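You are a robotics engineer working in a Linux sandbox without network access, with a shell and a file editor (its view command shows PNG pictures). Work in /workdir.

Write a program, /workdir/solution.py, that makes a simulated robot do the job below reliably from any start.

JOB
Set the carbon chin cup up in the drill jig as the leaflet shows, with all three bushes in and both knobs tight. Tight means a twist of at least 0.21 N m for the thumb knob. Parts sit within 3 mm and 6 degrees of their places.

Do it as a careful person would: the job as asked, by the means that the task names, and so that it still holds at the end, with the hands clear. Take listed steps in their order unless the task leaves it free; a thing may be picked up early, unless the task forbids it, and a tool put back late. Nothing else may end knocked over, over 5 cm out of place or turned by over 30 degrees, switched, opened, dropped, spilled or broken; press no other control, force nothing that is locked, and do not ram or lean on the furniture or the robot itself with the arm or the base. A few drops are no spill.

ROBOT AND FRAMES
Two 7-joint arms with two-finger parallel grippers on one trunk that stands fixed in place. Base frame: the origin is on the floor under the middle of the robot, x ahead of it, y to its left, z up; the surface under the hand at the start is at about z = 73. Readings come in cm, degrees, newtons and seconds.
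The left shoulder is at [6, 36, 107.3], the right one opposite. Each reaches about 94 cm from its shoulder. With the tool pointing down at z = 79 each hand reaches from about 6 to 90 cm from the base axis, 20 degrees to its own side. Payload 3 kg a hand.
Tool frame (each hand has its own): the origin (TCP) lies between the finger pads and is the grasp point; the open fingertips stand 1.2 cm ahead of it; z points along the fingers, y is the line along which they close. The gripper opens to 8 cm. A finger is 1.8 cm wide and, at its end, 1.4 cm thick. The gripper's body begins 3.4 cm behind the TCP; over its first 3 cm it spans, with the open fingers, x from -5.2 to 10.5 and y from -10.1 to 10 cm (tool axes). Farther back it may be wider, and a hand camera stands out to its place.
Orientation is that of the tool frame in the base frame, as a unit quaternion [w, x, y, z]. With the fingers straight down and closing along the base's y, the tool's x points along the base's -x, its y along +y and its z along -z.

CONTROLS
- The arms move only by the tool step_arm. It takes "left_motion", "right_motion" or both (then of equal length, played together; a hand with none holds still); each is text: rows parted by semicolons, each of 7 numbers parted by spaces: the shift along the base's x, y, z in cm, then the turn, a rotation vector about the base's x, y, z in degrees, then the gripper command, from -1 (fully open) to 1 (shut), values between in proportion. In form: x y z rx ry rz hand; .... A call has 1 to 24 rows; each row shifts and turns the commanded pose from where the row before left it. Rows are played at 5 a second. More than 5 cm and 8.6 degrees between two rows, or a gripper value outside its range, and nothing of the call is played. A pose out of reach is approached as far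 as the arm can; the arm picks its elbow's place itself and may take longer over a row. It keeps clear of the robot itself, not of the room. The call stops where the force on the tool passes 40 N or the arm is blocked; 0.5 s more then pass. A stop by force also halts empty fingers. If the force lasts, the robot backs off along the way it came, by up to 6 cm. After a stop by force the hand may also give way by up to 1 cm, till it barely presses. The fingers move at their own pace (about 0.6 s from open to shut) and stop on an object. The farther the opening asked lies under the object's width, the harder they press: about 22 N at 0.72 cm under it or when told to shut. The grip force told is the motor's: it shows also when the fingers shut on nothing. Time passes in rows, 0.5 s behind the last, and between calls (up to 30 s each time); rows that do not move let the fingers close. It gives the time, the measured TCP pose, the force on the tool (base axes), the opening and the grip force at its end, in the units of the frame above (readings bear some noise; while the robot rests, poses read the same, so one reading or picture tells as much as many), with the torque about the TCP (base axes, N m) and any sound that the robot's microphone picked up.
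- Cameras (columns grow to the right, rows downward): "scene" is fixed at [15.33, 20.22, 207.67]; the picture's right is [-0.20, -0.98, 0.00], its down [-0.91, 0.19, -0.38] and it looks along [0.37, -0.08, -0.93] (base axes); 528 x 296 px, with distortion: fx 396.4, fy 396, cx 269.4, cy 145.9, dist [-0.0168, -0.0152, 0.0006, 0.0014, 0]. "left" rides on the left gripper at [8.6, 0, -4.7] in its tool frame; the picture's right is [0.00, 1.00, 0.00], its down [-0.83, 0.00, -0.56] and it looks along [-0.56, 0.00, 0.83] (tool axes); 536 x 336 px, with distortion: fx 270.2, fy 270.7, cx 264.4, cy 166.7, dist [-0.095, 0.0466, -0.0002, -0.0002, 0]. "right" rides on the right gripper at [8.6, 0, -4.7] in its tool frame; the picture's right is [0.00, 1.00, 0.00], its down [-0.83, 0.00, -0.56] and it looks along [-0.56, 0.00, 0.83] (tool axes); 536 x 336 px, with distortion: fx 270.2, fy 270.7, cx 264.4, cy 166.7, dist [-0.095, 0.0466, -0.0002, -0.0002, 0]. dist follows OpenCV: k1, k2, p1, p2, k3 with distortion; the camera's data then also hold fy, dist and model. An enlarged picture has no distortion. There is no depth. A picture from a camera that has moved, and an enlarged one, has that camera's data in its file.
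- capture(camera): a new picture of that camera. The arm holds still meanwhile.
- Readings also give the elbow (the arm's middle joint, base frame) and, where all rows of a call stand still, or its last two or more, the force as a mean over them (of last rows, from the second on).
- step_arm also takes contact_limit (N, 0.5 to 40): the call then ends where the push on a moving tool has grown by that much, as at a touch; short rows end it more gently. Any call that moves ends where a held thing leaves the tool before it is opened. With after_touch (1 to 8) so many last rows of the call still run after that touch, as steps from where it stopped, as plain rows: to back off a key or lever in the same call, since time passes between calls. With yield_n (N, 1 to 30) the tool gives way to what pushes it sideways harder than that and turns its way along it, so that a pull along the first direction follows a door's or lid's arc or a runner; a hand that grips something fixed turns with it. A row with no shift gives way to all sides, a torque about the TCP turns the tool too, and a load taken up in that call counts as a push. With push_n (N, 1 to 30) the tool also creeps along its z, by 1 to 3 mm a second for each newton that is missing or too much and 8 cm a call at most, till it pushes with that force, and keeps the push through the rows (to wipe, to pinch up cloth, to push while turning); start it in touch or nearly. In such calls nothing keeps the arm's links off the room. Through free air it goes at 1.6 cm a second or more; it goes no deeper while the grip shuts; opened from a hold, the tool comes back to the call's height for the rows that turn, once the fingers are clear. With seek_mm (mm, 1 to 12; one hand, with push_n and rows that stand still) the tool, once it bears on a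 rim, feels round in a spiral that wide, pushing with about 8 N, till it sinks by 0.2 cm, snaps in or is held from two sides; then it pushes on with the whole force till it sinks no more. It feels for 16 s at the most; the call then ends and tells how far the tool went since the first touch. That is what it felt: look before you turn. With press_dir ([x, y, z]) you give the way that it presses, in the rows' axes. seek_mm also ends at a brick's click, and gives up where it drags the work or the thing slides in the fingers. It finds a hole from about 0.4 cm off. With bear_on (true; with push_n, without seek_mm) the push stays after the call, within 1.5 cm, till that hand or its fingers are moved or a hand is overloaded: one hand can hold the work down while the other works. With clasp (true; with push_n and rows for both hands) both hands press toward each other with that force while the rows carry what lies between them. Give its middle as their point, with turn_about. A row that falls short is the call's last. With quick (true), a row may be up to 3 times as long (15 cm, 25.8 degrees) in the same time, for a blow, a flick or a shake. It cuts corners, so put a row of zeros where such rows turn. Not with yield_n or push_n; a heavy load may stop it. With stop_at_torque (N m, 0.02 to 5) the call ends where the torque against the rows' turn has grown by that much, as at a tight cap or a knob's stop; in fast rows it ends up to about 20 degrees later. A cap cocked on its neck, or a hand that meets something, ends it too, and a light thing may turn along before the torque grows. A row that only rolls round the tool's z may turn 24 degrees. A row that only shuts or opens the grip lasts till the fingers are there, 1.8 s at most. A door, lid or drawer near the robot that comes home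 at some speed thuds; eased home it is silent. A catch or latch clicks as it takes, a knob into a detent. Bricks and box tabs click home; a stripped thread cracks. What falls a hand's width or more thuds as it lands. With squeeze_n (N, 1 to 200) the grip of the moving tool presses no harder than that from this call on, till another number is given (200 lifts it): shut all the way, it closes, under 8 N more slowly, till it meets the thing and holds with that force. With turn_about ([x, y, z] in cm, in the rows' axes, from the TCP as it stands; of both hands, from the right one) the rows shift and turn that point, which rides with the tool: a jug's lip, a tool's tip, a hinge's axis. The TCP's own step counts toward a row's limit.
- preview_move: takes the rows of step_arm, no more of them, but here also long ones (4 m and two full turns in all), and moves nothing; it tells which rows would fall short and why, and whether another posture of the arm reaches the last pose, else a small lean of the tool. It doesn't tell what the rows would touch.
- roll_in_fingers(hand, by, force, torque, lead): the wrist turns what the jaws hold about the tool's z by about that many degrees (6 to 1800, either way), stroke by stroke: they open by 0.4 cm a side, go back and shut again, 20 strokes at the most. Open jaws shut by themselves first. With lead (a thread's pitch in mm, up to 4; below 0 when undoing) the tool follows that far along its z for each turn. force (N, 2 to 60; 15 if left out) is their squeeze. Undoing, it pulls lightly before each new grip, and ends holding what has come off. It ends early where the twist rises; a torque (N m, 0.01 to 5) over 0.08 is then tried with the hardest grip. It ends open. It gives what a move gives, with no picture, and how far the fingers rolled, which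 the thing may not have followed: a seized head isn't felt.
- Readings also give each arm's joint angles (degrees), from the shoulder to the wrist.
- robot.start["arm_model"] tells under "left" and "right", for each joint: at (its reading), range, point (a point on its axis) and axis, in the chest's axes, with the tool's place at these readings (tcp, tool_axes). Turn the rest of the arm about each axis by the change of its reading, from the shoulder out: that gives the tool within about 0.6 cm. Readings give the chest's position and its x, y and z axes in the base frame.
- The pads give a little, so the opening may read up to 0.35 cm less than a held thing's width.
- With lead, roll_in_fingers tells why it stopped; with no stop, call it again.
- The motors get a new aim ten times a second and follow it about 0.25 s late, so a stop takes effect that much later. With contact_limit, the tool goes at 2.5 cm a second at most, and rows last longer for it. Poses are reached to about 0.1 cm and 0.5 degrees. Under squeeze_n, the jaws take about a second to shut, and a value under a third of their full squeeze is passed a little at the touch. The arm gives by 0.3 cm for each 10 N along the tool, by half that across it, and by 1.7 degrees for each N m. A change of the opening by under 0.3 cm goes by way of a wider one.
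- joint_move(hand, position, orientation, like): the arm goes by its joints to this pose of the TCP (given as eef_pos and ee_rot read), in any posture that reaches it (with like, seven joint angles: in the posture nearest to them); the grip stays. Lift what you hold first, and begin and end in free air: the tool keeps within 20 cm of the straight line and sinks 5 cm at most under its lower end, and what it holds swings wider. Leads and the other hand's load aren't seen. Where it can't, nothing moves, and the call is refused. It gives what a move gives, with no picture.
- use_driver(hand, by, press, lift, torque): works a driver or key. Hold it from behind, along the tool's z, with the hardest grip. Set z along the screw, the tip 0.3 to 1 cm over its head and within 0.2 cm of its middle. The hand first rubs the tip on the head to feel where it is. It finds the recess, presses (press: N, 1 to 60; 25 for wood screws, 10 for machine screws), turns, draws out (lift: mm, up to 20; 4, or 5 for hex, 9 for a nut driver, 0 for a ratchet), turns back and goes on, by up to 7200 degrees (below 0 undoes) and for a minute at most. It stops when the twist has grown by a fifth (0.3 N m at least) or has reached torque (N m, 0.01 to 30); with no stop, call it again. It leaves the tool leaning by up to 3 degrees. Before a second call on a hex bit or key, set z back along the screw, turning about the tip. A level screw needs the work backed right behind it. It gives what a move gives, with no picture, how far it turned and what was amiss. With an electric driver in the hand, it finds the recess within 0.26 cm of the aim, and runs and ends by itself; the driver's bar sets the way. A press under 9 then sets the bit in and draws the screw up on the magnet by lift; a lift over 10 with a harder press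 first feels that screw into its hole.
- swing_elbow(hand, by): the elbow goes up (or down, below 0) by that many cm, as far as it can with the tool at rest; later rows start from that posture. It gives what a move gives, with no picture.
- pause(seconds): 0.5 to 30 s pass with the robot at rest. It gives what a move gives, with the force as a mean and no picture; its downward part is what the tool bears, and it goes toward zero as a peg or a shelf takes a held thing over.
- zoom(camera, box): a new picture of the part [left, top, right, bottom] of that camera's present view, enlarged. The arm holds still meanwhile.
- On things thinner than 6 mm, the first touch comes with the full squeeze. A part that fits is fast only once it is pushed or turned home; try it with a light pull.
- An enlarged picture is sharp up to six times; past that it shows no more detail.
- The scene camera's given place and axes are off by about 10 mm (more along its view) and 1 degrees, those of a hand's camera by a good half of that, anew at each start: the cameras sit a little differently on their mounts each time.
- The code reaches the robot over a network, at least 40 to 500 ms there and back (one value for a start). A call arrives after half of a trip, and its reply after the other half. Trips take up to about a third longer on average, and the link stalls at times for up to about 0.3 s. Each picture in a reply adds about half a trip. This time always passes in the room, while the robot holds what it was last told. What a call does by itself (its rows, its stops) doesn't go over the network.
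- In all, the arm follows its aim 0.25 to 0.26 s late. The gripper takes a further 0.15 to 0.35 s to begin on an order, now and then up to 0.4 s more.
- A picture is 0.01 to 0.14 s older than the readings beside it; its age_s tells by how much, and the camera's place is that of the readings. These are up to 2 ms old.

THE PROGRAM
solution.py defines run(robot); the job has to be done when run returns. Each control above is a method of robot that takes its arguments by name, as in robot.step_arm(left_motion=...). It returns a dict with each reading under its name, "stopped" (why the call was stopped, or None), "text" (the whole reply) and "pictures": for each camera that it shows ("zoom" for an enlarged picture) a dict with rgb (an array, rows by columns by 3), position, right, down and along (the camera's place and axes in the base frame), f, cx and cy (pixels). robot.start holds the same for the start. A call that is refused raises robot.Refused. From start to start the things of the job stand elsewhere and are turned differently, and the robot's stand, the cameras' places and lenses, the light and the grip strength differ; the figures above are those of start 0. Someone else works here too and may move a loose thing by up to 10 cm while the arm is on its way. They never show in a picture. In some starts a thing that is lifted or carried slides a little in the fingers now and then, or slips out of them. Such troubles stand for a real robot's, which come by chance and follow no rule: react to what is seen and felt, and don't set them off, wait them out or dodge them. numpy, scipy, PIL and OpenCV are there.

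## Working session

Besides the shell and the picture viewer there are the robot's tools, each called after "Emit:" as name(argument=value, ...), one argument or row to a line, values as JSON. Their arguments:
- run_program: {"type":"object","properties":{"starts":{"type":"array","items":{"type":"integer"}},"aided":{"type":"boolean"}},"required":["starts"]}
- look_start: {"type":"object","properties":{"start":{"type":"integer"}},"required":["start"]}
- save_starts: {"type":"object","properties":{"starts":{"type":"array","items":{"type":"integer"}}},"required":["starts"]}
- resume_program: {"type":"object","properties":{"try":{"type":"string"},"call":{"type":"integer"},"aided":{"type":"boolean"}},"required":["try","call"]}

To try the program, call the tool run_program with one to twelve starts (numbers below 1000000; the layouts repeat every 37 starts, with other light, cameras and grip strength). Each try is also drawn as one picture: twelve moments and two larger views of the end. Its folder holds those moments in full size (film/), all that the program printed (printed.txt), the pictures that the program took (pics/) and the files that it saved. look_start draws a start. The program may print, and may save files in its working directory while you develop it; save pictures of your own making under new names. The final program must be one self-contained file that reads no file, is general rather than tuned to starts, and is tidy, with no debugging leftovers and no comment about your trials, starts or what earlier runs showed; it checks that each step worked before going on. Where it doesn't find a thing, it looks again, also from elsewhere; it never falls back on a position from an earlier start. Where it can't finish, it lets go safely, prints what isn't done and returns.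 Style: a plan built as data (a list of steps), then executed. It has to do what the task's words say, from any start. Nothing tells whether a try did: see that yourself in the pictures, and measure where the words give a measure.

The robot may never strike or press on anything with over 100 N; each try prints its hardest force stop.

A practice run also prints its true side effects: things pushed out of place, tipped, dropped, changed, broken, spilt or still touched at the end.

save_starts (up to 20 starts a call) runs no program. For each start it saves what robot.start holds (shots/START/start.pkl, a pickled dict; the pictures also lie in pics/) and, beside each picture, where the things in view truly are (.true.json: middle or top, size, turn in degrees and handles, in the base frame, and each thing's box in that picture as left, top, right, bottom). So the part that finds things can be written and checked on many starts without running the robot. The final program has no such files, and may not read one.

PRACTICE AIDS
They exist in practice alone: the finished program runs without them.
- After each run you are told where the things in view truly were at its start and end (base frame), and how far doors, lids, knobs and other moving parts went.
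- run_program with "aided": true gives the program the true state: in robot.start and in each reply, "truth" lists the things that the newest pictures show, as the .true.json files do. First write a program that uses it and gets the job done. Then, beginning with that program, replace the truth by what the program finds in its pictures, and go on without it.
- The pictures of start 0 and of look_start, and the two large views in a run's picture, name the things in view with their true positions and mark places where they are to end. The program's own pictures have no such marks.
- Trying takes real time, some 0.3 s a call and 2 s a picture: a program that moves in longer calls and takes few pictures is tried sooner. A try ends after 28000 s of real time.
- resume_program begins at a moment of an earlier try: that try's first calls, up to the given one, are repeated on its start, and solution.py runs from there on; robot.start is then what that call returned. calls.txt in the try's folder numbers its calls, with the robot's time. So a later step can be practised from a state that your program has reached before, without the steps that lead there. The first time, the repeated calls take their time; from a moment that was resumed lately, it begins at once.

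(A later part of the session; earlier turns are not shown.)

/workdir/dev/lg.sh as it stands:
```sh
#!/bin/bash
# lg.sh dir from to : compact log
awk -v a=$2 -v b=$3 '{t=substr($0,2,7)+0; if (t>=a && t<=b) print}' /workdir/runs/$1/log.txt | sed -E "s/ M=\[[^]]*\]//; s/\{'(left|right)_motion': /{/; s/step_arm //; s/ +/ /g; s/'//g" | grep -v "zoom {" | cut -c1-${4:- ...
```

```bash
cd /workdir; dev/lg.sh 011_start1 215 480 | grep -v "> travel\|pic \|> measure_load\|{1} T" | cut -c1-200; grep -n "STOP.*force on" runs/011_start1/log.txt | cut -c1-400
```

```text
[ 215.8 # 134] . {21} T([ 64.18 -18.75 95.64] yaw=90 lean=[32. 0.]) w=7.99 F=[-0.6 0.6 -0.7] q=[ -4 17 16 117 37 47 -106] 
[ 215.8 # 134] < station_watcher [left, right] cpu=0.1
[ 215.8 # 136] < measure_load <dowel pin mid=[64.19 3.34 80.95] tilt=1 yaw=-90 sc=0.66 err=[-0.11 -0.06 0.05] ttilt=1 tyaw=-6.0> cpu=0.6
[ 218.5 # 137] . {7, contact_limit: 6.0} T([64.35 3.39 81.65] yaw=-90 lean=[-0. -0.]) w=1.14 F=[-0.2 0.1 1.3] q=[ 10 43 21 98 -22 43 -48] STOP stopped in row 5 (left hand): the force on the tool chang
[ 223.6 # 142] . {13, contact_limit: 6.0} T([64.4 3.48 79.45] yaw=-90 lean=[-0. 0.]) w=1.13 F=[-0.4 0.3 2.2] q=[ 11 45 20 97 -22 42 -48] STOP stopped in row 5 (left hand): the force on the tool change
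[ 240.9 # 143] . {2, push_n: 8, seek_mm: 3, press_dir: [0, 0, -1]} T([64.14 3.34 79.45] yaw=-89 lean=[0. 0.]) w=1.13 F=[1.6 1.9 7.7] q=[ 11 45 20 98 -22 41 -47] 
[ 240.9 # 143] text: left joints allow a turn about the tools z of: [180.0, -210.0] | the left tool went since the first touch: [-0.27, -0.14, 0.01]
[ 242.3 # 144] . {11, contact_limit: 6.0} T([64.13 3.31 79.47] yaw=-90 lean=[-0. -0.]) w=1.13 F=[ 1.7 -0.2 1. ] q=[ 11 45 20 98 -22 41 -47] STOP stopped in row 4 (left hand): the force on the tool cha
[ 242.3 # 146] < measure_load <dowel pin mid=[64.07 3.28 77.96] tilt=0 yaw=-90 sc=0.32 err=[-0.13 -0.12 1.46] ttilt=3 tyaw=65.0> cpu=0.6
[ 244.9 # 147] . {4} T([63.93 3.28 81.37] yaw=-90 lean=[0. 0.]) w=1.13 F=[-0.2 -0.1 -0.6] q=[ 10 43 21 99 -21 43 -48] 
[ 244.9 # 149] < measure_load <dowel pin mid=[63.86 3.26 79.86] tilt=0 yaw=-90 sc=0.32 err=[-0.04 -0.14 -2.14] ttilt=1 tyaw=-9.0> cpu=0.5
[ 247.6 # 150] . {5, contact_limit: 6.0} T([64.3 3.35 79.91] yaw=-90 lean=[0. 0.]) w=1.13 F=[-0.7 -0.3 -0.1] q=[ 11 45 20 97 -22 42 -48] 
[ 253.0 # 155] . {13, contact_limit: 6.0} T([64.36 3.33 79.45] yaw=-90 lean=[-0. 0.]) w=1.13 F=[0. 0.8 0.2] q=[ 11 45 20 97 -22 41 -48] STOP stopped in row 6 (left hand): the force on the tool changed
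[ 270.3 # 156] . {2, push_n: 8, seek_mm: 3, press_dir: [0, 0, -1]} T([64.01 3.31 79.45] yaw=-89 lean=[ 0. -0.]) w=1.13 F=[ 4.9 -1. 6.8] q=[ 11 45 20 98 -22 40 -46] 
[ 270.3 # 156] text: left joints allow a turn about the tools z of: [180.0, -210.0] | the left tool went since the first touch: [-0.37, 0.02, 0.03]
[ 271.8 # 157] . {11, contact_limit: 6.0} T([64.08 3.29 79.5 ] yaw=-90 lean=[-0. -0.]) w=1.13 F=[ 1.1 -0.2 0.6] q=[ 11 45 20 98 -22 40 -47] STOP stopped in row 4 (left hand): the force on the tool cha
[ 271.8 # 159] < measure_load <dowel pin mid=[64.03 3.26 77.98] tilt=1 yaw=-90 sc=0.29 err=[-0.27 -0.14 1.48] ttilt=2 tyaw=71.0> cpu=0.3
[ 274.1 # 160] . {4} T([64.08 3.35 81.3 ] yaw=-90 lean=[-0. -0.]) w=1.13 F=[ 0.6 -0.3 0.4] q=[ 10 43 21 99 -21 42 -48] 
[ 274.1 # 162] < measure_load <dowel pin mid=[64.01 3.95 81.46] tilt=19 yaw=-90 sc=0.39 err=[-0.09 0.55 -0.44] ttilt=1 tyaw=-9.0> cpu=0.4
[ 277.4 # 163] . {10, contact_limit: 6.0} T([64.3 2.97 79.55] yaw=-90 lean=[-13. -0.]) w=1.13 F=[-0.1 -0.3 -0.1] q=[ 2 46 28 103 -15 31 -56] STOP stopped in row 8 (left hand): the force on the tool ch
[ 277.4 # 163] ! put_down: the left arm fell short
[ 277.4 # 163] ! seat: the left arm fell short
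[ 277.4 # 163] PRINT left dowel pin into the base: the left arm fell short
[ 277.4 # 163] > recover the left arm fell short
[ 277.4 # 163] > set_aside left
[ 282.3 # 164] . {21} T([ 53.99 -47.06 99.99] yaw=0 lean=[-0. -0.]) w=7.99 F=[-0.4 -0.2 -0.8] q=[-13 -4 0 135 0 49 -13] 
[ 282.3 # 164] > put_down <move left cost=0.00 pick=T([64.29 2.9 79.56] yaw=-90 lean=[-13. 0.]) place=T([54.33 -9.68 75.85] yaw=-90 lean=[-19. 0.])> 0 4
[ 287.1 # 165] . {14} T([54.2 -9.71 78.78] yaw=-90 lean=[-19. 0.]) w=1.13 F=[0.9 0.8 0.2] q=[ 12 46 30 108 -14 19 -45] 
[ 287.1 # 165] > station_watcher left dowel pin P([54.13 -9.1 76.93] yaw=-90.2 tilt=0)
[ 292.5 # 167] . {22} T([ 54.1 -31.13 93.53] yaw=90 lean=[32. 0.]) w=7.99 F=[ 0.5 -0.5 -0.2] q=[ -2 4 0 137 43 50 -124] 
[ 292.5 # 167] < station_watcher [left, right] cpu=0.2
[ 292.5 # 169] < measure_load <dowel pin mid=[54.11 -9.44 79.42] tilt=21 yaw=-90 sc=0.71 err=[-0.09 -0.04 0.02] ttilt=20 tyaw=-9.0> cpu=0.4
[ 296.4 # 170] . {11, contact_limit: 4} T([54.53 -8.96 75.55] yaw=-90 lean=[ 2. -0.]) w=1.13 F=[-0.5 0.3 -1.3] q=[ 29 48 16 97 -22 39 -33] 
[ 301.6 # 175] . {4, contact_limit: 4} T([54.34 -9.05 75.26] yaw=-90 lean=[ 1. -0.]) w=1.13 F=[ 0.7 0.4 -0.2] q=[ 28 49 16 97 -22 38 -34] STOP stopped in row 4 (left hand): the force on the tool chang
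[ 301.6 # 177] < measure_load <dowel pin mid=[54.24 -9.01 75.99] tilt=0 yaw=-90 sc=0.76 err=[-0.06 -0.01 0.09] ttilt=0 tyaw=-9.0> cpu=0.5
[ 301.6 # 177] > let_go left
[ 306.2 # 179] . {7} T([54.38 -9.12 81.73] yaw=-90 lean=[ 1. -0.]) w=2.03 F=[ 0.3 -0.6 -0.1] q=[ 26 41 18 100 -19 43 -35] 
[ 307.9 # 182] < put_down <dowel pin mid=[54.28 -8.99 75.85] tilt=0 yaw=-90 sc=0.65 err=[-0.02 0.01 0.05] ttilt=0 tyaw=-9.0> cpu=1.7
[ 307.9 # 182] > seat left dowel pin into the base
[ 307.9 # 182] > loose_part dowel pin P([64.26 3.35 74.7 ] yaw=90.0 tilt=0)
[ 307.9 # 182] < loose_part <dowel pin mid=[54.28 -8.99 75.85] tilt=0 yaw=-90 sc=0.65 err=[-0.02 0.01 0.05] ttilt=0 tyaw=-9.0> cpu=0.0
[ 307.9 # 182] > inspect <dowel pin mid=[54.28 -8.99 75.85] tilt=0 yaw=-90 sc=0.65 err=[-0.02 0.01 0.05] ttilt=0 tyaw=-9.0> [left, right]
[ 314.5 # 183] . {22} T([ 53.87 -47.05 99.91] yaw=0 lean=[0. 0.]) w=7.99 F=[-0.1 0.1 -0.4] q=[-12 -4 -1 135 0 49 -13] 
[ 317.4 # 185] . {9} T([53.56 -6.13 87.49] yaw=-75 lean=[-2. -1.]) w=8.00 F=[-0.6 0.9 0.3] q=[ 24 30 19 109 -13 41 -25] 
[ 320.6 # 188] . {10} T([56.4 -6.93 87.47] yaw=-135 lean=[-1. 1.]) w=8.00 F=[-0.6 -0.7 -0.1] q=[ 14 38 30 100 -21 48 -82] 
[ 320.6 # 189] < search [<dowel pin mid=[54.32 -9. 75.8 ] tilt=0 yaw=0 sc=0.71 err=[0.02 0. 0. ] ttilt=0 tyaw=-9.0>] cpu=0.8
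[ 320.6 # 189] < inspect [<dowel pin mid=[54.32 -9. 75.8 ] tilt=0 yaw=0 sc=0.71 err=[0.02 0. 0. ] ttilt=0 tyaw=-9.0>, [V, V]] cpu=1.2
[ 320.6 # 190] > pick_up <dowel pin mid=[54.32 -9. 75.8 ] tilt=0 yaw=0 sc=0.71 err=[0.02 0. 0. ] ttilt=0 tyaw=-9.0> [V, V] <move left cost=0.22 pick=T([54.32 -9. 77.2 ] yaw=-90 lean=[ 0. -0.]) place=T
[ 325.4 # 191] . {11} T([54.22 -8.98 83.19] yaw=-90 lean=[ 0. -0.]) w=8.00 F=[-0.6 -0.2 -0.2] q=[ 26 39 19 101 -18 43 -36] 
[ 329.8 # 194] . {8, contact_limit: 6} T([54.37 -9.01 79.32] yaw=-90 lean=[1. 0.]) w=2.42 F=[-0.2 0.5 -0.5] q=[ 26 44 18 99 -20 40 -35] 
[ 332.8 # 196] . {7, contact_limit: 6} T([54.27 -9.03 77.2 ] yaw=-90 lean=[ 0. -0.]) w=2.42 F=[-1. -0.3 -0.5] q=[ 27 46 17 99 -21 38 -34] 
[ 335.5 # 198] . {4} T([54.23 -8.99 80.27] yaw=-90 lean=[-0. 0.]) w=1.12 F=[-0.1 -0.1 0.2] q=[ 26 43 19 100 -19 40 -35] 
[ 335.5 # 198] > put_down <move left cost=0.22 pick=T([54.32 -9. 77.2 ] yaw=-90 lean=[ 0. -0.]) place=T([64.26 3.35 77.9 ] yaw=-90 lean=[ 0. -0.])> 1.40 6.00
[ 338.4 # 199] . {11} T([64.29 3.41 82.22] yaw=-90 lean=[0. 0.]) w=1.12 F=[-0.1 0.6 0. ] q=[ 13 41 18 98 -17 43 -50] 
[ 338.4 # 199] > station_watcher left dowel pin P([64.28 3.47 79.02] yaw=-89.8 tilt=1)
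[ 343.7 # 201] . {21} T([ 64.22 -18.74 95.61] yaw=90 lean=[32. -0.]) w=7.99 F=[-0.7 -0.2 0.3] q=[ -3 17 14 117 38 47 -106] 
[ 343.7 # 201] < station_watcher [left, right] cpu=0.2
[ 343.7 # 203] < measure_load <dowel pin mid=[64.2 3.38 80.87] tilt=0 yaw=-90 sc=0.66 err=[-0.1 -0.12 0.07] ttilt=0 tyaw=-9.0> cpu=0.6
[ 346.3 # 204] . {7, contact_limit: 6.0} T([64.29 3.31 81.49] yaw=-90 lean=[0. 0.]) w=1.12 F=[-0.7 0. -0.2] q=[ 14 42 17 98 -18 42 -50] STOP stopped in row 4 (left hand): the force on the tool changed
[ 351.2 # 209] . {12, contact_limit: 6.0} T([64.36 3.42 79.4 ] yaw=-90 lean=[-0. 0.]) w=1.13 F=[-0.3 0.2 1.2] q=[ 14 45 17 98 -18 41 -50] STOP stopped in row 4 (left hand): the force on the tool chang
[ 361.7 # 210] . {2, push_n: 8, seek_mm: 3, press_dir: [0, 0, -1]} T([64.04 3.36 79.51] yaw=-90 lean=[-0. -0.]) w=1.13 F=[2.3 0.9 2.2] q=[ 14 44 17 99 -18 39 -49] STOP stopped in row 2 (left hand): it
[ 361.7 # 210] text: left joints allow a turn about the tools z of: [180.0, -210.0] | the left tool went since the first touch: [-0.35, -0.04, 0.12] | stopped in row 2 (left hand): it sank and bears a
[ 363.2 # 211] . {12, contact_limit: 6.0} T([64.11 3.33 79.43] yaw=-90 lean=[-1. -1.]) w=1.13 F=[ 3. -0.6 0.8] q=[ 14 44 17 99 -18 39 -49] STOP stopped in row 4 (left hand): the force on the tool chan
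[ 363.2 # 213] < measure_load <dowel pin mid=[64.07 3.28 78.09] tilt=1 yaw=-90 sc=0.24 err=[-0.13 -0.12 1.59] ttilt=3 tyaw=78.0> cpu=0.4
[ 365.7 # 214] . {4} T([63.92 3.36 81.14] yaw=-90 lean=[-0. -0.]) w=1.13 F=[ 0.3 0.5 -0.1] q=[ 14 42 17 100 -18 41 -50] 
[ 365.7 # 216] < measure_load <dowel pin mid=[63.86 3.32 79.8 ] tilt=1 yaw=-90 sc=0.33 err=[-0.04 -0.08 -2.1 ] ttilt=1 tyaw=-8.0> cpu=0.6
[ 368.3 # 217] . {4, contact_limit: 6.0} T([64.4 3.34 79.76] yaw=-90 lean=[-0. 0.]) w=1.13 F=[0.3 1.1 1. ] q=[ 14 44 17 98 -18 41 -50] 
[ 371.0 # 219] . {13, contact_limit: 6.0} T([64.27 3.47 79.43] yaw=-90 lean=[-0. 0.]) w=1.13 F=[-0.2 0. -0.5] q=[ 14 44 17 98 -18 40 -50] STOP stopped in row 6 (left hand): the force on the tool chang
[ 388.3 # 220] . {2, push_n: 8, seek_mm: 3, press_dir: [0, 0, -1]} T([64.48 3.56 79.41] yaw=-89 lean=[-1. 0.]) w=1.13 F=[-4.6 -0.3 9.2] q=[ 13 45 17 98 -18 40 -50] 
[ 388.3 # 220] text: left joints allow a turn about the tools z of: [180.0, -210.0] | the left tool went since the first touch: [0.14, 0.11, 0.02]
[ 389.6 # 221] . {12, contact_limit: 6.0} T([64.51 3.56 79.46] yaw=-90 lean=[-1. 0.]) w=1.13 F=[-1.6 -0.1 3.1] q=[ 13 45 17 98 -18 41 -51] STOP stopped in row 3 (left hand): the force on the tool chan
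[ 389.6 # 223] < measure_load <dowel pin mid=[64.46 5.01 79.24] tilt=20 yaw=-90 sc=0.37 err=[-0.04 1.41 -0.96] ttilt=1 tyaw=-8.0> cpu=0.6
[ 392.3 # 224] . {4} T([64.62 3.78 81.13] yaw=-90 lean=[-1. 0.]) w=1.13 F=[-0.8 -0.3 -0.5] q=[ 13 43 18 98 -17 42 -51] 
[ 392.3 # 226] < measure_load <dowel pin mid=[64.56 5.22 81.01] tilt=19 yaw=-90 sc=0.38 err=[-0.04 1.42 -0.89] ttilt=1 tyaw=-8.0> cpu=0.6
[ 396.1 # 227] . {10, contact_limit: 6.0} T([64.29 1.82 79.1 ] yaw=-90 lean=[-20. -0.]) w=1.13 F=[-0.8 0.3 0.2] q=[ 0 48 30 104 -8 26 -64] 
[ 402.7 # 232] . {13, contact_limit: 6.0} T([64.37 2.05 77.56] yaw=-90 lean=[-20. -0.]) w=1.13 F=[-0.3 -0.7 -0.2] q=[ 0 50 29 103 -8 25 -64] STOP stopped in row 12 (left hand): the force on the tool c
[ 419.8 # 233] . {2, push_n: 8, seek_mm: 3, press_dir: [0, 0, -1]} T([64.26 2.06 77.56] yaw=-89 lean=[-19. -0.]) w=1.13 F=[-1.3 -2.4 6.1] q=[ 0 50 29 103 -9 25 -63] 
[ 419.8 # 233] text: left joints allow a turn about the tools z of: [170.0, -220.0] | the left tool went since the first touch: [-0.15, 0.02, 0.0]
[ 421.0 # 234] . {4, contact_limit: 6.0} T([64.27 2.08 77.56] yaw=-90 lean=[-19. 0.]) w=1.13 F=[-1.2 -2.3 3. ] q=[ 0 50 29 103 -9 25 -63] STOP stopped in row 3 (left hand): the force on the tool chang
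[ 421.0 # 236] < measure_load <dowel pin mid=[64.23 4.58 77.14] tilt=18 yaw=-90 sc=0.55 err=[-0.07 1.08 0.64] ttilt=3 tyaw=99.0> cpu=0.3
[ 423.8 # 237] . {6} T([64.34 2.21 80.56] yaw=-90 lean=[-19. -0.]) w=1.13 F=[ 0.1 -0.1 -0.2] q=[ -1 46 31 104 -8 27 -63] 
[ 423.8 # 239] < measure_load <dowel pin mid=[64.28 4.09 80.36] tilt=18 yaw=-90 sc=0.56 err=[-0.12 1.59 -0.84] ttilt=20 tyaw=-8.0> cpu=0.7
[ 427.6 # 240] . {10, contact_limit: 6.0} T([64.34 1.51 77.88] yaw=-90 lean=[-1. -0.]) w=1.13 F=[ 0.1 -0.8 -0.6] q=[ 15 48 17 95 -18 39 -49] 
[ 429.5 # 241] . {13, contact_limit: 6.0} T([64.33 1.52 77.35] yaw=-90 lean=[-1. 0.]) w=1.13 F=[-0.3 0.7 0.3] q=[ 15 48 17 95 -18 39 -49] STOP stopped in row 6 (left hand): the force on the tool chang
[ 446.8 # 242] . {2, push_n: 8, seek_mm: 3, press_dir: [0, 0, -1]} T([64.61 1.97 77.34] yaw=-89 lean=[-1. 0.]) w=1.13 F=[-4.5 -0.3 8.1] q=[ 15 48 16 95 -18 39 -48] 
[ 446.8 # 242] text: left joints allow a turn about the tools z of: [180.0, -200.0] | the left tool went since the first touch: [0.29, 0.47, 0.0]
[ 448.1 # 243] . {9, contact_limit: 6.0} T([64.6 1.99 77.34] yaw=-89 lean=[-1. -0.]) w=1.13 F=[-1.8 -2. 3.2] q=[ 15 48 16 95 -18 39 -48] STOP stopped in row 3 (left hand): the force on the tool change
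[ 448.1 # 245] < measure_load <dowel pin mid=[64.56 3.76 77.74] tilt=0 yaw=-89 sc=0.48 err=[0.26 0.36 1.24] ttilt=0 tyaw=99.0> cpu=0.4
[ 450.8 # 246] . {5} T([64.76 2.14 79.54] yaw=-89 lean=[-1. -0.]) w=1.13 F=[ 1.2 0.7 -0.5] q=[ 14 46 17 96 -18 41 -49] 
[ 450.8 # 246] ! put_down: the dowel pin does not go in
[ 450.8 # 246] ! seat: the dowel pin does not go in
[ 450.8 # 246] PRINT left dowel pin into the base: the dowel pin does not go in
[ 450.8 # 246] > recover the dowel pin does not go in
[ 450.8 # 246] > set_aside left
[ 455.7 # 247] . {21} T([ 53.88 -47.11 100.04] yaw=0 lean=[ 0. -0.]) w=7.99 F=[-0.3 0.8 -0.3] q=[-12 -4 -1 135 0 49 -13] 
[ 455.7 # 247] > put_down <move left cost=0.00 pick=T([64.74 2.09 79.5 ] yaw=-89 lean=[-1. -0.]) place=T([ 54.3 -16.83 75.41] yaw=-89 lean=[-1. -0.])> 0 4
[ 460.9 # 248] . {17} T([ 54.3 -16.66 78.34] yaw=-89 lean=[-1. 0.]) w=1.13 F=[-0.7 0.5 -0.8] q=[ 32 53 18 85 -19 45 -31] 
[ 460.9 # 248] > station_watcher left dowel pin P([ 54.25 -14.89 76.93] yaw=-88.7 tilt=0)
[ 466.3 # 250] . {22} T([ 54.22 -37.1 93.26] yaw=90 lean=[32. -0.]) w=7.99 F=[-0.5 -0.3 -0.3] q=[ -6 5 -4 135 41 53 -128] 
[ 466.3 # 250] < station_watcher [left, right] cpu=0.2
[ 466.3 # 252] < measure_load <dowel pin mid=[ 54.22 -16.51 78.76] tilt=15 yaw=-89 sc=0.41 err=[-0.08 0.09 -0.24] ttilt=2 tyaw=-7.0> cpu=0.5
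[ 469.4 # 253] . {8, contact_limit: 4} T([ 54.26 -16.2 77.01] yaw=-89 lean=[-11. -1.]) w=1.13 F=[-1.3 0. 0. ] q=[ 27 53 22 92 -18 31 -35] STOP stopped in row 7 (left hand): the force on the tool chang
[ 474.3 # 258] . {12, contact_limit: 4} T([ 54.21 -16.12 76.87] yaw=-91 lean=[-16. -2.]) w=1.13 F=[-1.3 -0.3 0.1] q=[ 24 52 23 96 -18 23 -38] STOP stopped in row 3 (left hand): the force on the tool c
[ 474.3 # 260] < measure_load <dowel pin mid=[ 54.11 -15.62 77.42] tilt=17 yaw=-92 sc=0.52 err=[-0.09 0.28 -0.08] ttilt=16 tyaw=-9.0> cpu=0.5
[ 474.3 # 260] > let_go left
[ 478.7 # 262] . {7} T([ 53.95 -16.11 83.2 ] yaw=-91 lean=[-16. -2.]) w=2.05 F=[ 0.5 -0.1 -0.4] q=[ 22 45 27 99 -16 28 -38] 
212:[  218.5 # 137]       . step_arm {'left_motion': 7, 'contact_limit': 6.0} T([64.35  3.39 81.65] yaw=-90 lean=[-0. -0.]) w=1.14 F=[-0.2  0.1  1.3] M=[ 0.02 -0.01 -0.03] q=[ 10  43  21  98 -22  43 -48] STOP stopped in row 5 (left hand): the force on the tool changed by as much as was asked; the commanded pose now lies on the row's line, as far along as the tool got
217:[  223.6 # 142]       . step_arm {'left_motion': 13, 'contact_limit': 6.0} T([64.4   3.48 79.45] yaw=-90 lean=[-0.  0.]) w=1.13 F=[-0.4  0.3  2.2] M=[0.03 0.01 0.02] q=[ 11  45  20  97 -22  42 -48] STOP stopped in row 5 (left hand): the force on the tool changed by as much as was asked; the commanded pose now lies on the row's line, as far along as the tool got
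220:[  242.3 # 144]       . step_arm {'left_motion': 11, 'contact_limit': 6.0} T([64.13  3.31 79.47] yaw=-90 lean=[-0. -0.]) w=1.13 F=[ 1.7 -0.2  1. ] M=[ 0.   -0.03  0.01] q=[ 11  45  20  98 -22  41 -47] STOP stopped in row 4 (left hand): the force on the tool changed by as much as was asked; the commanded pose now lies on the row's line, as far along as the tool got
237:[  253.0 # 155]       . step_arm {'left_motion': 13, 'contact_limit': 6.0} T([64.36  3.33 79.45] yaw=-90 lean=[-0.  0.]) w=1.13 F=[0.  0.8 0.2] M=[-0.02  0.01  0.  ] q=[ 11  45  20  97 -22  41 -48] STOP stopped in row 6 (left hand): the force on the tool changed by as much as was asked; the commanded pose now lies on the row's line, as far along as the tool got
240:[  271.8 # 157]       . step_arm {'left_motion': 11, 'contact_limit': 6.0} T([64.08  3.29 79.5 ] yaw=-90 lean=[-0. -0.]) w=1.13 F=[ 1.1 -0.2  0.6] M=[ 0.02 -0.03  0.  ] q=[ 11  45  20  98 -22  40 -47] STOP stopped in row 4 (left hand): the force on the tool changed by as much as was asked; the commanded pose now lies on the row's line, as far along as the tool got
252:[  277.4 # 163]       . step_arm {'left_motion': 10, 'contact_limit': 6.0} T([64.3   2.97 79.55] yaw=-90 lean=[-13.  -0.]) w=1.13 F=[-0.1 -0.3 -0.1] M=[-0.01 -0.04  0.02] q=[  2  46  28 103 -15  31 -56] STOP stopped in row 8 (left hand): the force on the tool changed by as much as was asked; the commanded pose now lies on the row's line, as far along as the tool got
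277:[  301.6 # 175]         . step_arm {'left_motion': 4, 'contact_limit': 4} T([54.34 -9.05 75.26] yaw=-90 lean=[ 1. -0.]) w=1.13 F=[ 0.7  0.4 -0.2] M=[0.02 0.01 0.05] q=[ 28  49  16  97 -22  38 -34] STOP stopped in row 4 (left hand): the force on the tool changed by as much as was asked; the commanded pose now lies on the row's line, as far along as the tool got
328:[  346.3 # 204]       . step_arm {'left_motion': 7, 'contact_limit': 6.0} T([64.29  3.31 81.49] yaw=-90 lean=[0. 0.]) w=1.12 F=[-0.7  0.  -0.2] M=[0.03 0.   0.05] q=[ 14  42  17  98 -18  42 -50] STOP stopped in row 4 (left hand): the force on the tool changed by as much as was asked; the commanded pose now lies on the row's line, as far along as the tool got
333:[  351.2 # 209]       . step_arm {'left_motion': 12, 'contact_limit': 6.0} T([64.36  3.42 79.4 ] yaw=-90 lean=[-0.  0.]) w=1.13 F=[-0.3  0.2  1.2] M=[ 0.   -0.02  0.  ] q=[ 14  45  17  98 -18  41 -50] STOP stopped in row 4 (left hand): the force on the tool changed by as much as was asked; the commanded pose now lies on the row's line, as far along as the tool got
336:[  363.2 # 211]       . step_arm {'left_motion': 12, 'contact_limit': 6.0} T([64.11  3.33 79.43] yaw=-90 lean=[-1. -1.]) w=1.13 F=[ 3.  -0.6  0.8] M=[ 0.01 -0.05 -0.01] q=[ 14  44  17  99 -18  39 -49] STOP stopped in row 4 (left hand): the force on the tool changed by as much as was asked; the commanded pose now lies on the row's line, as far along as the tool got
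350:[  371.0 # 219]       . step_arm {'left_motion': 13, 'contact_limit': 6.0} T([64.27  3.47 79.43] yaw=-90 lean=[-0.  0.]) w=1.13 F=[-0.2  0.  -0.5] M=[-0.03  0.    0.02] q=[ 14  44  17  98 -18  40 -50] STOP stopped in row 6 (left hand): the force on the tool changed by as much as was asked; the commanded pose now lies on the row's line, as far along as the tool got
353:[  389.6 # 221]       . step_arm {'left_motion': 12, 'contact_limit': 6.0} T([64.51  3.56 79.46] yaw=-90 lean=[-1.  0.]) w=1.13 F=[-1.6 -0.1  3.1] M=[-0.03  0.05 -0.01] q=[ 13  45  17  98 -18  41 -51] STOP stopped in row 3 (left hand): the force on the tool changed by as much as was asked; the commanded pose now lies on the row's line, as far along as the tool got
370:[  402.7 # 232]       . step_arm {'left_motion': 13, 'contact_limit': 6.0} T([64.37  2.05 77.56] yaw=-90 lean=[-20.  -0.]) w=1.13 F=[-0.3 -0.7 -0.2] M=[0.02 0.   0.  ] q=[  0  50  29 103  -8  25 -64] STOP stopped in row 12 (left hand): the force on the tool changed by as much as was asked; the commanded pose now lies on the row's line, as far along as the tool got
373:[  421.0 # 234]       . step_arm {'left_motion': 4, 'contact_limit': 6.0} T([64.27  2.08 77.56] yaw=-90 lean=[-19.   0.]) w=1.13 F=[-1.2 -2.3  3. ] M=[-0.01  0.    0.01] q=[  0  50  29 103  -9  25 -63] STOP stopped in row 3 (left hand): the force on the tool changed by as much as was asked; the commanded pose now lies on the row's line, as far along as the tool got
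386:[  429.5 # 241]       . step_arm {'left_motion': 13, 'contact_limit': 6.0} T([64.33  1.52 77.35] yaw=-90 lean=[-1.  0.]) w=1.13 F=[-0.3  0.7  0.3] M=[0.02 0.03 0.  ] q=[ 15  48  17  95 -18  39 -49] STOP stopped in row 6 (left hand): the force on the tool changed by as much as was asked; the commanded pose now lies on the row's line, as far along as the tool got
389:[  448.1 # 243]       . step_arm {'left_motion': 9, 'contact_limit': 6.0} T([64.6   1.99 77.34] yaw=-89 lean=[-1. -0.]) w=1.13 F=[-1.8 -2.   3.2] M=[ 0.01 -0.02  0.01] q=[ 15  48  16  95 -18  39 -48] STOP stopped in row 3 (left hand): the force on the tool changed by as much as was asked; the commanded pose now lies on the row's line, as far along as the tool got
415:[  469.4 # 253]         . step_arm {'left_motion': 8, 'contact_limit': 4} T([ 54.26 -16.2   77.01] yaw=-89 lean=[-11.  -1.]) w=1.13 F=[-1.3  0.   0. ] M=[ 0.09 -0.19 -0.06] q=[ 27  53  22  92 -18  31 -35] STOP stopped in row 7 (left hand): the force on the tool changed by as much as was asked; the commanded pose now lies on the row's line, as far along as the tool got
419:[  473.0 # 257]         . step_arm {'left_motion': 1} T([ 54.25 -15.98  76.86] yaw=-91 lean=[-16.  -3.]) w=1.13 F=[-1.  -0.2 -0.1] M=[0.04 0.04 0.01] q=[ 25  52  23  96 -18  22 -38] STOP stopped in row 1 (left hand): the force on the tool passed its limit at 47 N (the readings are from after the stop); the commanded pose is now the measured one
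420:[  474.3 # 258]         . step_arm {'left_motion': 12, 'contact_limit': 4} T([ 54.21 -16.12  76.87] yaw=-91 lean=[-16.  -2.]) w=1.13 F=[-1.3 -0.3  0.1] M=[ 0.07 -0.08 -0.09] q=[ 24  52  23  96 -18  23 -38] STOP stopped in row 3 (left hand): the force on the tool changed by as much as was asked; the commanded pose now lies on the row's line, as far along as the tool got
539:[  589.9 # 322]       . step_arm {'right_motion': 4, 'contact_limit': 3} T([51.39  0.91 76.99] yaw=135 lean=[-47. -46.]) w=1.05 F=[-0.5  1.2 -0.1] M=[ 0.01  0.03 -0.01] q=[ 76  51 -23 104 -54  61 -35] STOP stopped in row 4 (right hand): the force on the tool changed by as much as was asked; the commanded pose now lies on the row's line, as far along as the tool got
598:[  649.5 # 359]       . step_arm {'left_motion': 8, 'contact_limit': 6.0} T([64.25  3.31 81.76] yaw=-60 lean=[5. 2.]) w=1.11 F=[ 0.3  0.1 -0.1] M=[ 0.    0.   -0.02] q=[ 17  43  15  94 -18  49 -20] STOP stopped in row 4 (left hand): the force on the tool changed by as much as was asked; the commanded pose now lies on the row's line, as far along as the tool got
603:[  654.6 # 364]       . step_arm {'left_motion': 11, 'contact_limit': 6.0} T([64.36  3.46 79.46] yaw=-60 lean=[5. 3.]) w=1.15 F=[-0.4 -0.7  1.9] M=[ 0.    0.02 -0.02] q=[ 17  46  14  93 -18  48 -19] STOP stopped in row 4 (left hand): the force on the tool changed by as much as was asked; the commanded pose now lies on the row's line, as far along as the tool got
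606:[  673.5 # 366]       . step_arm {'left_motion': 11, 'contact_limit': 6.0} T([64.74  3.36 79.5 ] yaw=-60 lean=[5. 3.]) w=1.15 F=[ 0.  -0.4  2.7] M=[ 0.01 -0.01 -0.04] q=[ 17  46  14  92 -18  48 -20] STOP stopped in row 4 (left hand): the force on the tool changed by as much as was asked; the commanded pose now lies on the row's line, as far along as the tool got
618:[  681.1 # 372]       . step_arm {'left_motion': 15, 'contact_limit': 6.0} T([64.8   2.99 79.71] yaw=-60 lean=[-16.  -9.]) w=1.15 F=[ 0.2  0.1 -0.3] M=[ 0.    0.01 -0.02] q=[  6  44  22 109 -13  16 -28] STOP stopped in row 15 (left hand): the force on the tool changed by as much as was asked; the commanded pose now lies on the row's line, as far along as the tool got
623:[  686.2 # 377]       . step_arm {'left_motion': 17, 'contact_limit': 6.0} T([64.85  2.61 79.65] yaw=-60 lean=[-19. -12.]) w=1.15 F=[-1.  -1.9  0.4] M=[ 0.05 -0.05  0.01] q=[  4  44  24 110 -13  10 -29] STOP stopped in row 4 (left hand): the force on the tool changed by as much as was asked; the commanded pose now lies on the row's line, as far along as the tool got
626:[  692.1 # 379]       . step_arm {'left_motion': 3, 'contact_limit': 6.0} T([65.11  2.25 77.56] yaw=-62 lean=[-17.  -9.]) w=1.15 F=[0.4 0.  0.8] M=[ 0.03 -0.02  0.01] q=[  6  47  23 106 -14  14 -30] STOP stopped in row 3 (left hand): the force on the tool changed by as much as was asked; the commanded pose now lies on the row's line, as far along as the tool got
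638:[  698.6 # 385]       . step_arm {'left_motion': 9, 'contact_limit': 6.0} T([64.75  2.89 79.14] yaw=-61 lean=[-13.  -7.]) w=1.15 F=[-0.8 -1.7 -0.6] M=[ 0.   -0.02  0.02] q=[  8  44  20 106 -14  21 -26] STOP stopped in row 7 (left hand): the force on the tool changed by as much as was asked; the commanded pose now lies on the row's line, as far along as the tool got
643:[  703.4 # 390]       . step_arm {'left_motion': 15, 'contact_limit': 6.0} T([64.5   3.12 77.84] yaw=-60 lean=[-9. -5.]) w=1.16 F=[ 1.6 -3.1  0.7] M=[ 0.07  0.04 -0.01] q=[ 12  45  17 104 -15  25 -24] STOP stopped in row 3 (left hand): the force on the tool changed by as much as was asked; the commanded pose now lies on the row's line, as far along as the tool got
646:[  712.2 # 392]       . step_arm {'left_motion': 14, 'contact_limit': 6.0} T([64.66  2.78 77.68] yaw=-60 lean=[-9. -6.]) w=1.16 F=[ 0.3 -0.3  0.3] M=[-0.03  0.01  0.02] q=[ 12  45  17 104 -16  24 -23] STOP stopped in row 3 (left hand): the force on the tool changed by as much as was asked; the commanded pose now lies on the row's line, as far along as the tool got
658:[  717.2 # 398]       . step_arm {'left_motion': 6, 'contact_limit': 6.0} T([64.49  2.98 78.92] yaw=-60 lean=[-7. -5.]) w=1.16 F=[ 0.3  0.6 -0.2] M=[-0.02 -0.01  0.02] q=[ 13  44  17 103 -15  28 -23] STOP stopped in row 4 (left hand): the force on the tool changed by as much as was asked; the commanded pose now lies on the row's line, as far along as the tool got
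663:[  722.4 # 403]       . step_arm {'left_motion': 15, 'contact_limit': 6.0} T([64.07  3.95 77.84] yaw=-61 lean=[-1. -1.]) w=1.16 F=[ 0.1 -1.2  0.2] M=[ 0.08  0.04 -0.05] q=[ 15  45  15 100 -16  35 -22] STOP stopped in row 4 (left hand): the force on the tool changed by as much as was asked; the commanded pose now lies on the row's line, as far along as the tool got
666:[  730.0 # 405]       . step_arm {'left_motion': 15, 'contact_limit': 6.0} T([64.07  3.94 77.82] yaw=-61 lean=[-2. -1.]) w=1.16 F=[-0.3 -0.4  1.5] M=[ 0.01 -0.04  0.04] q=[ 15  45  15 100 -17  35 -22] STOP stopped in row 4 (left hand): the force on the tool changed by as much as was asked; the commanded pose now lies on the row's line, as far along as the tool got
680:[  740.8 # 410]       . step_arm {'left_motion': 24, 'contact_limit': 4} T([64.02  3.93 77.81] yaw=-61 lean=[-2. -1.]) w=1.16 F=[ 0.9  1.6 -0.1] M=[0.04 0.01 0.01] q=[ 15  45  15 100 -17  35 -22] STOP stopped in row 5 (left hand): the force on the tool changed by as much as was asked; the commanded pose now lies on the row's line, as far along as the tool got
```

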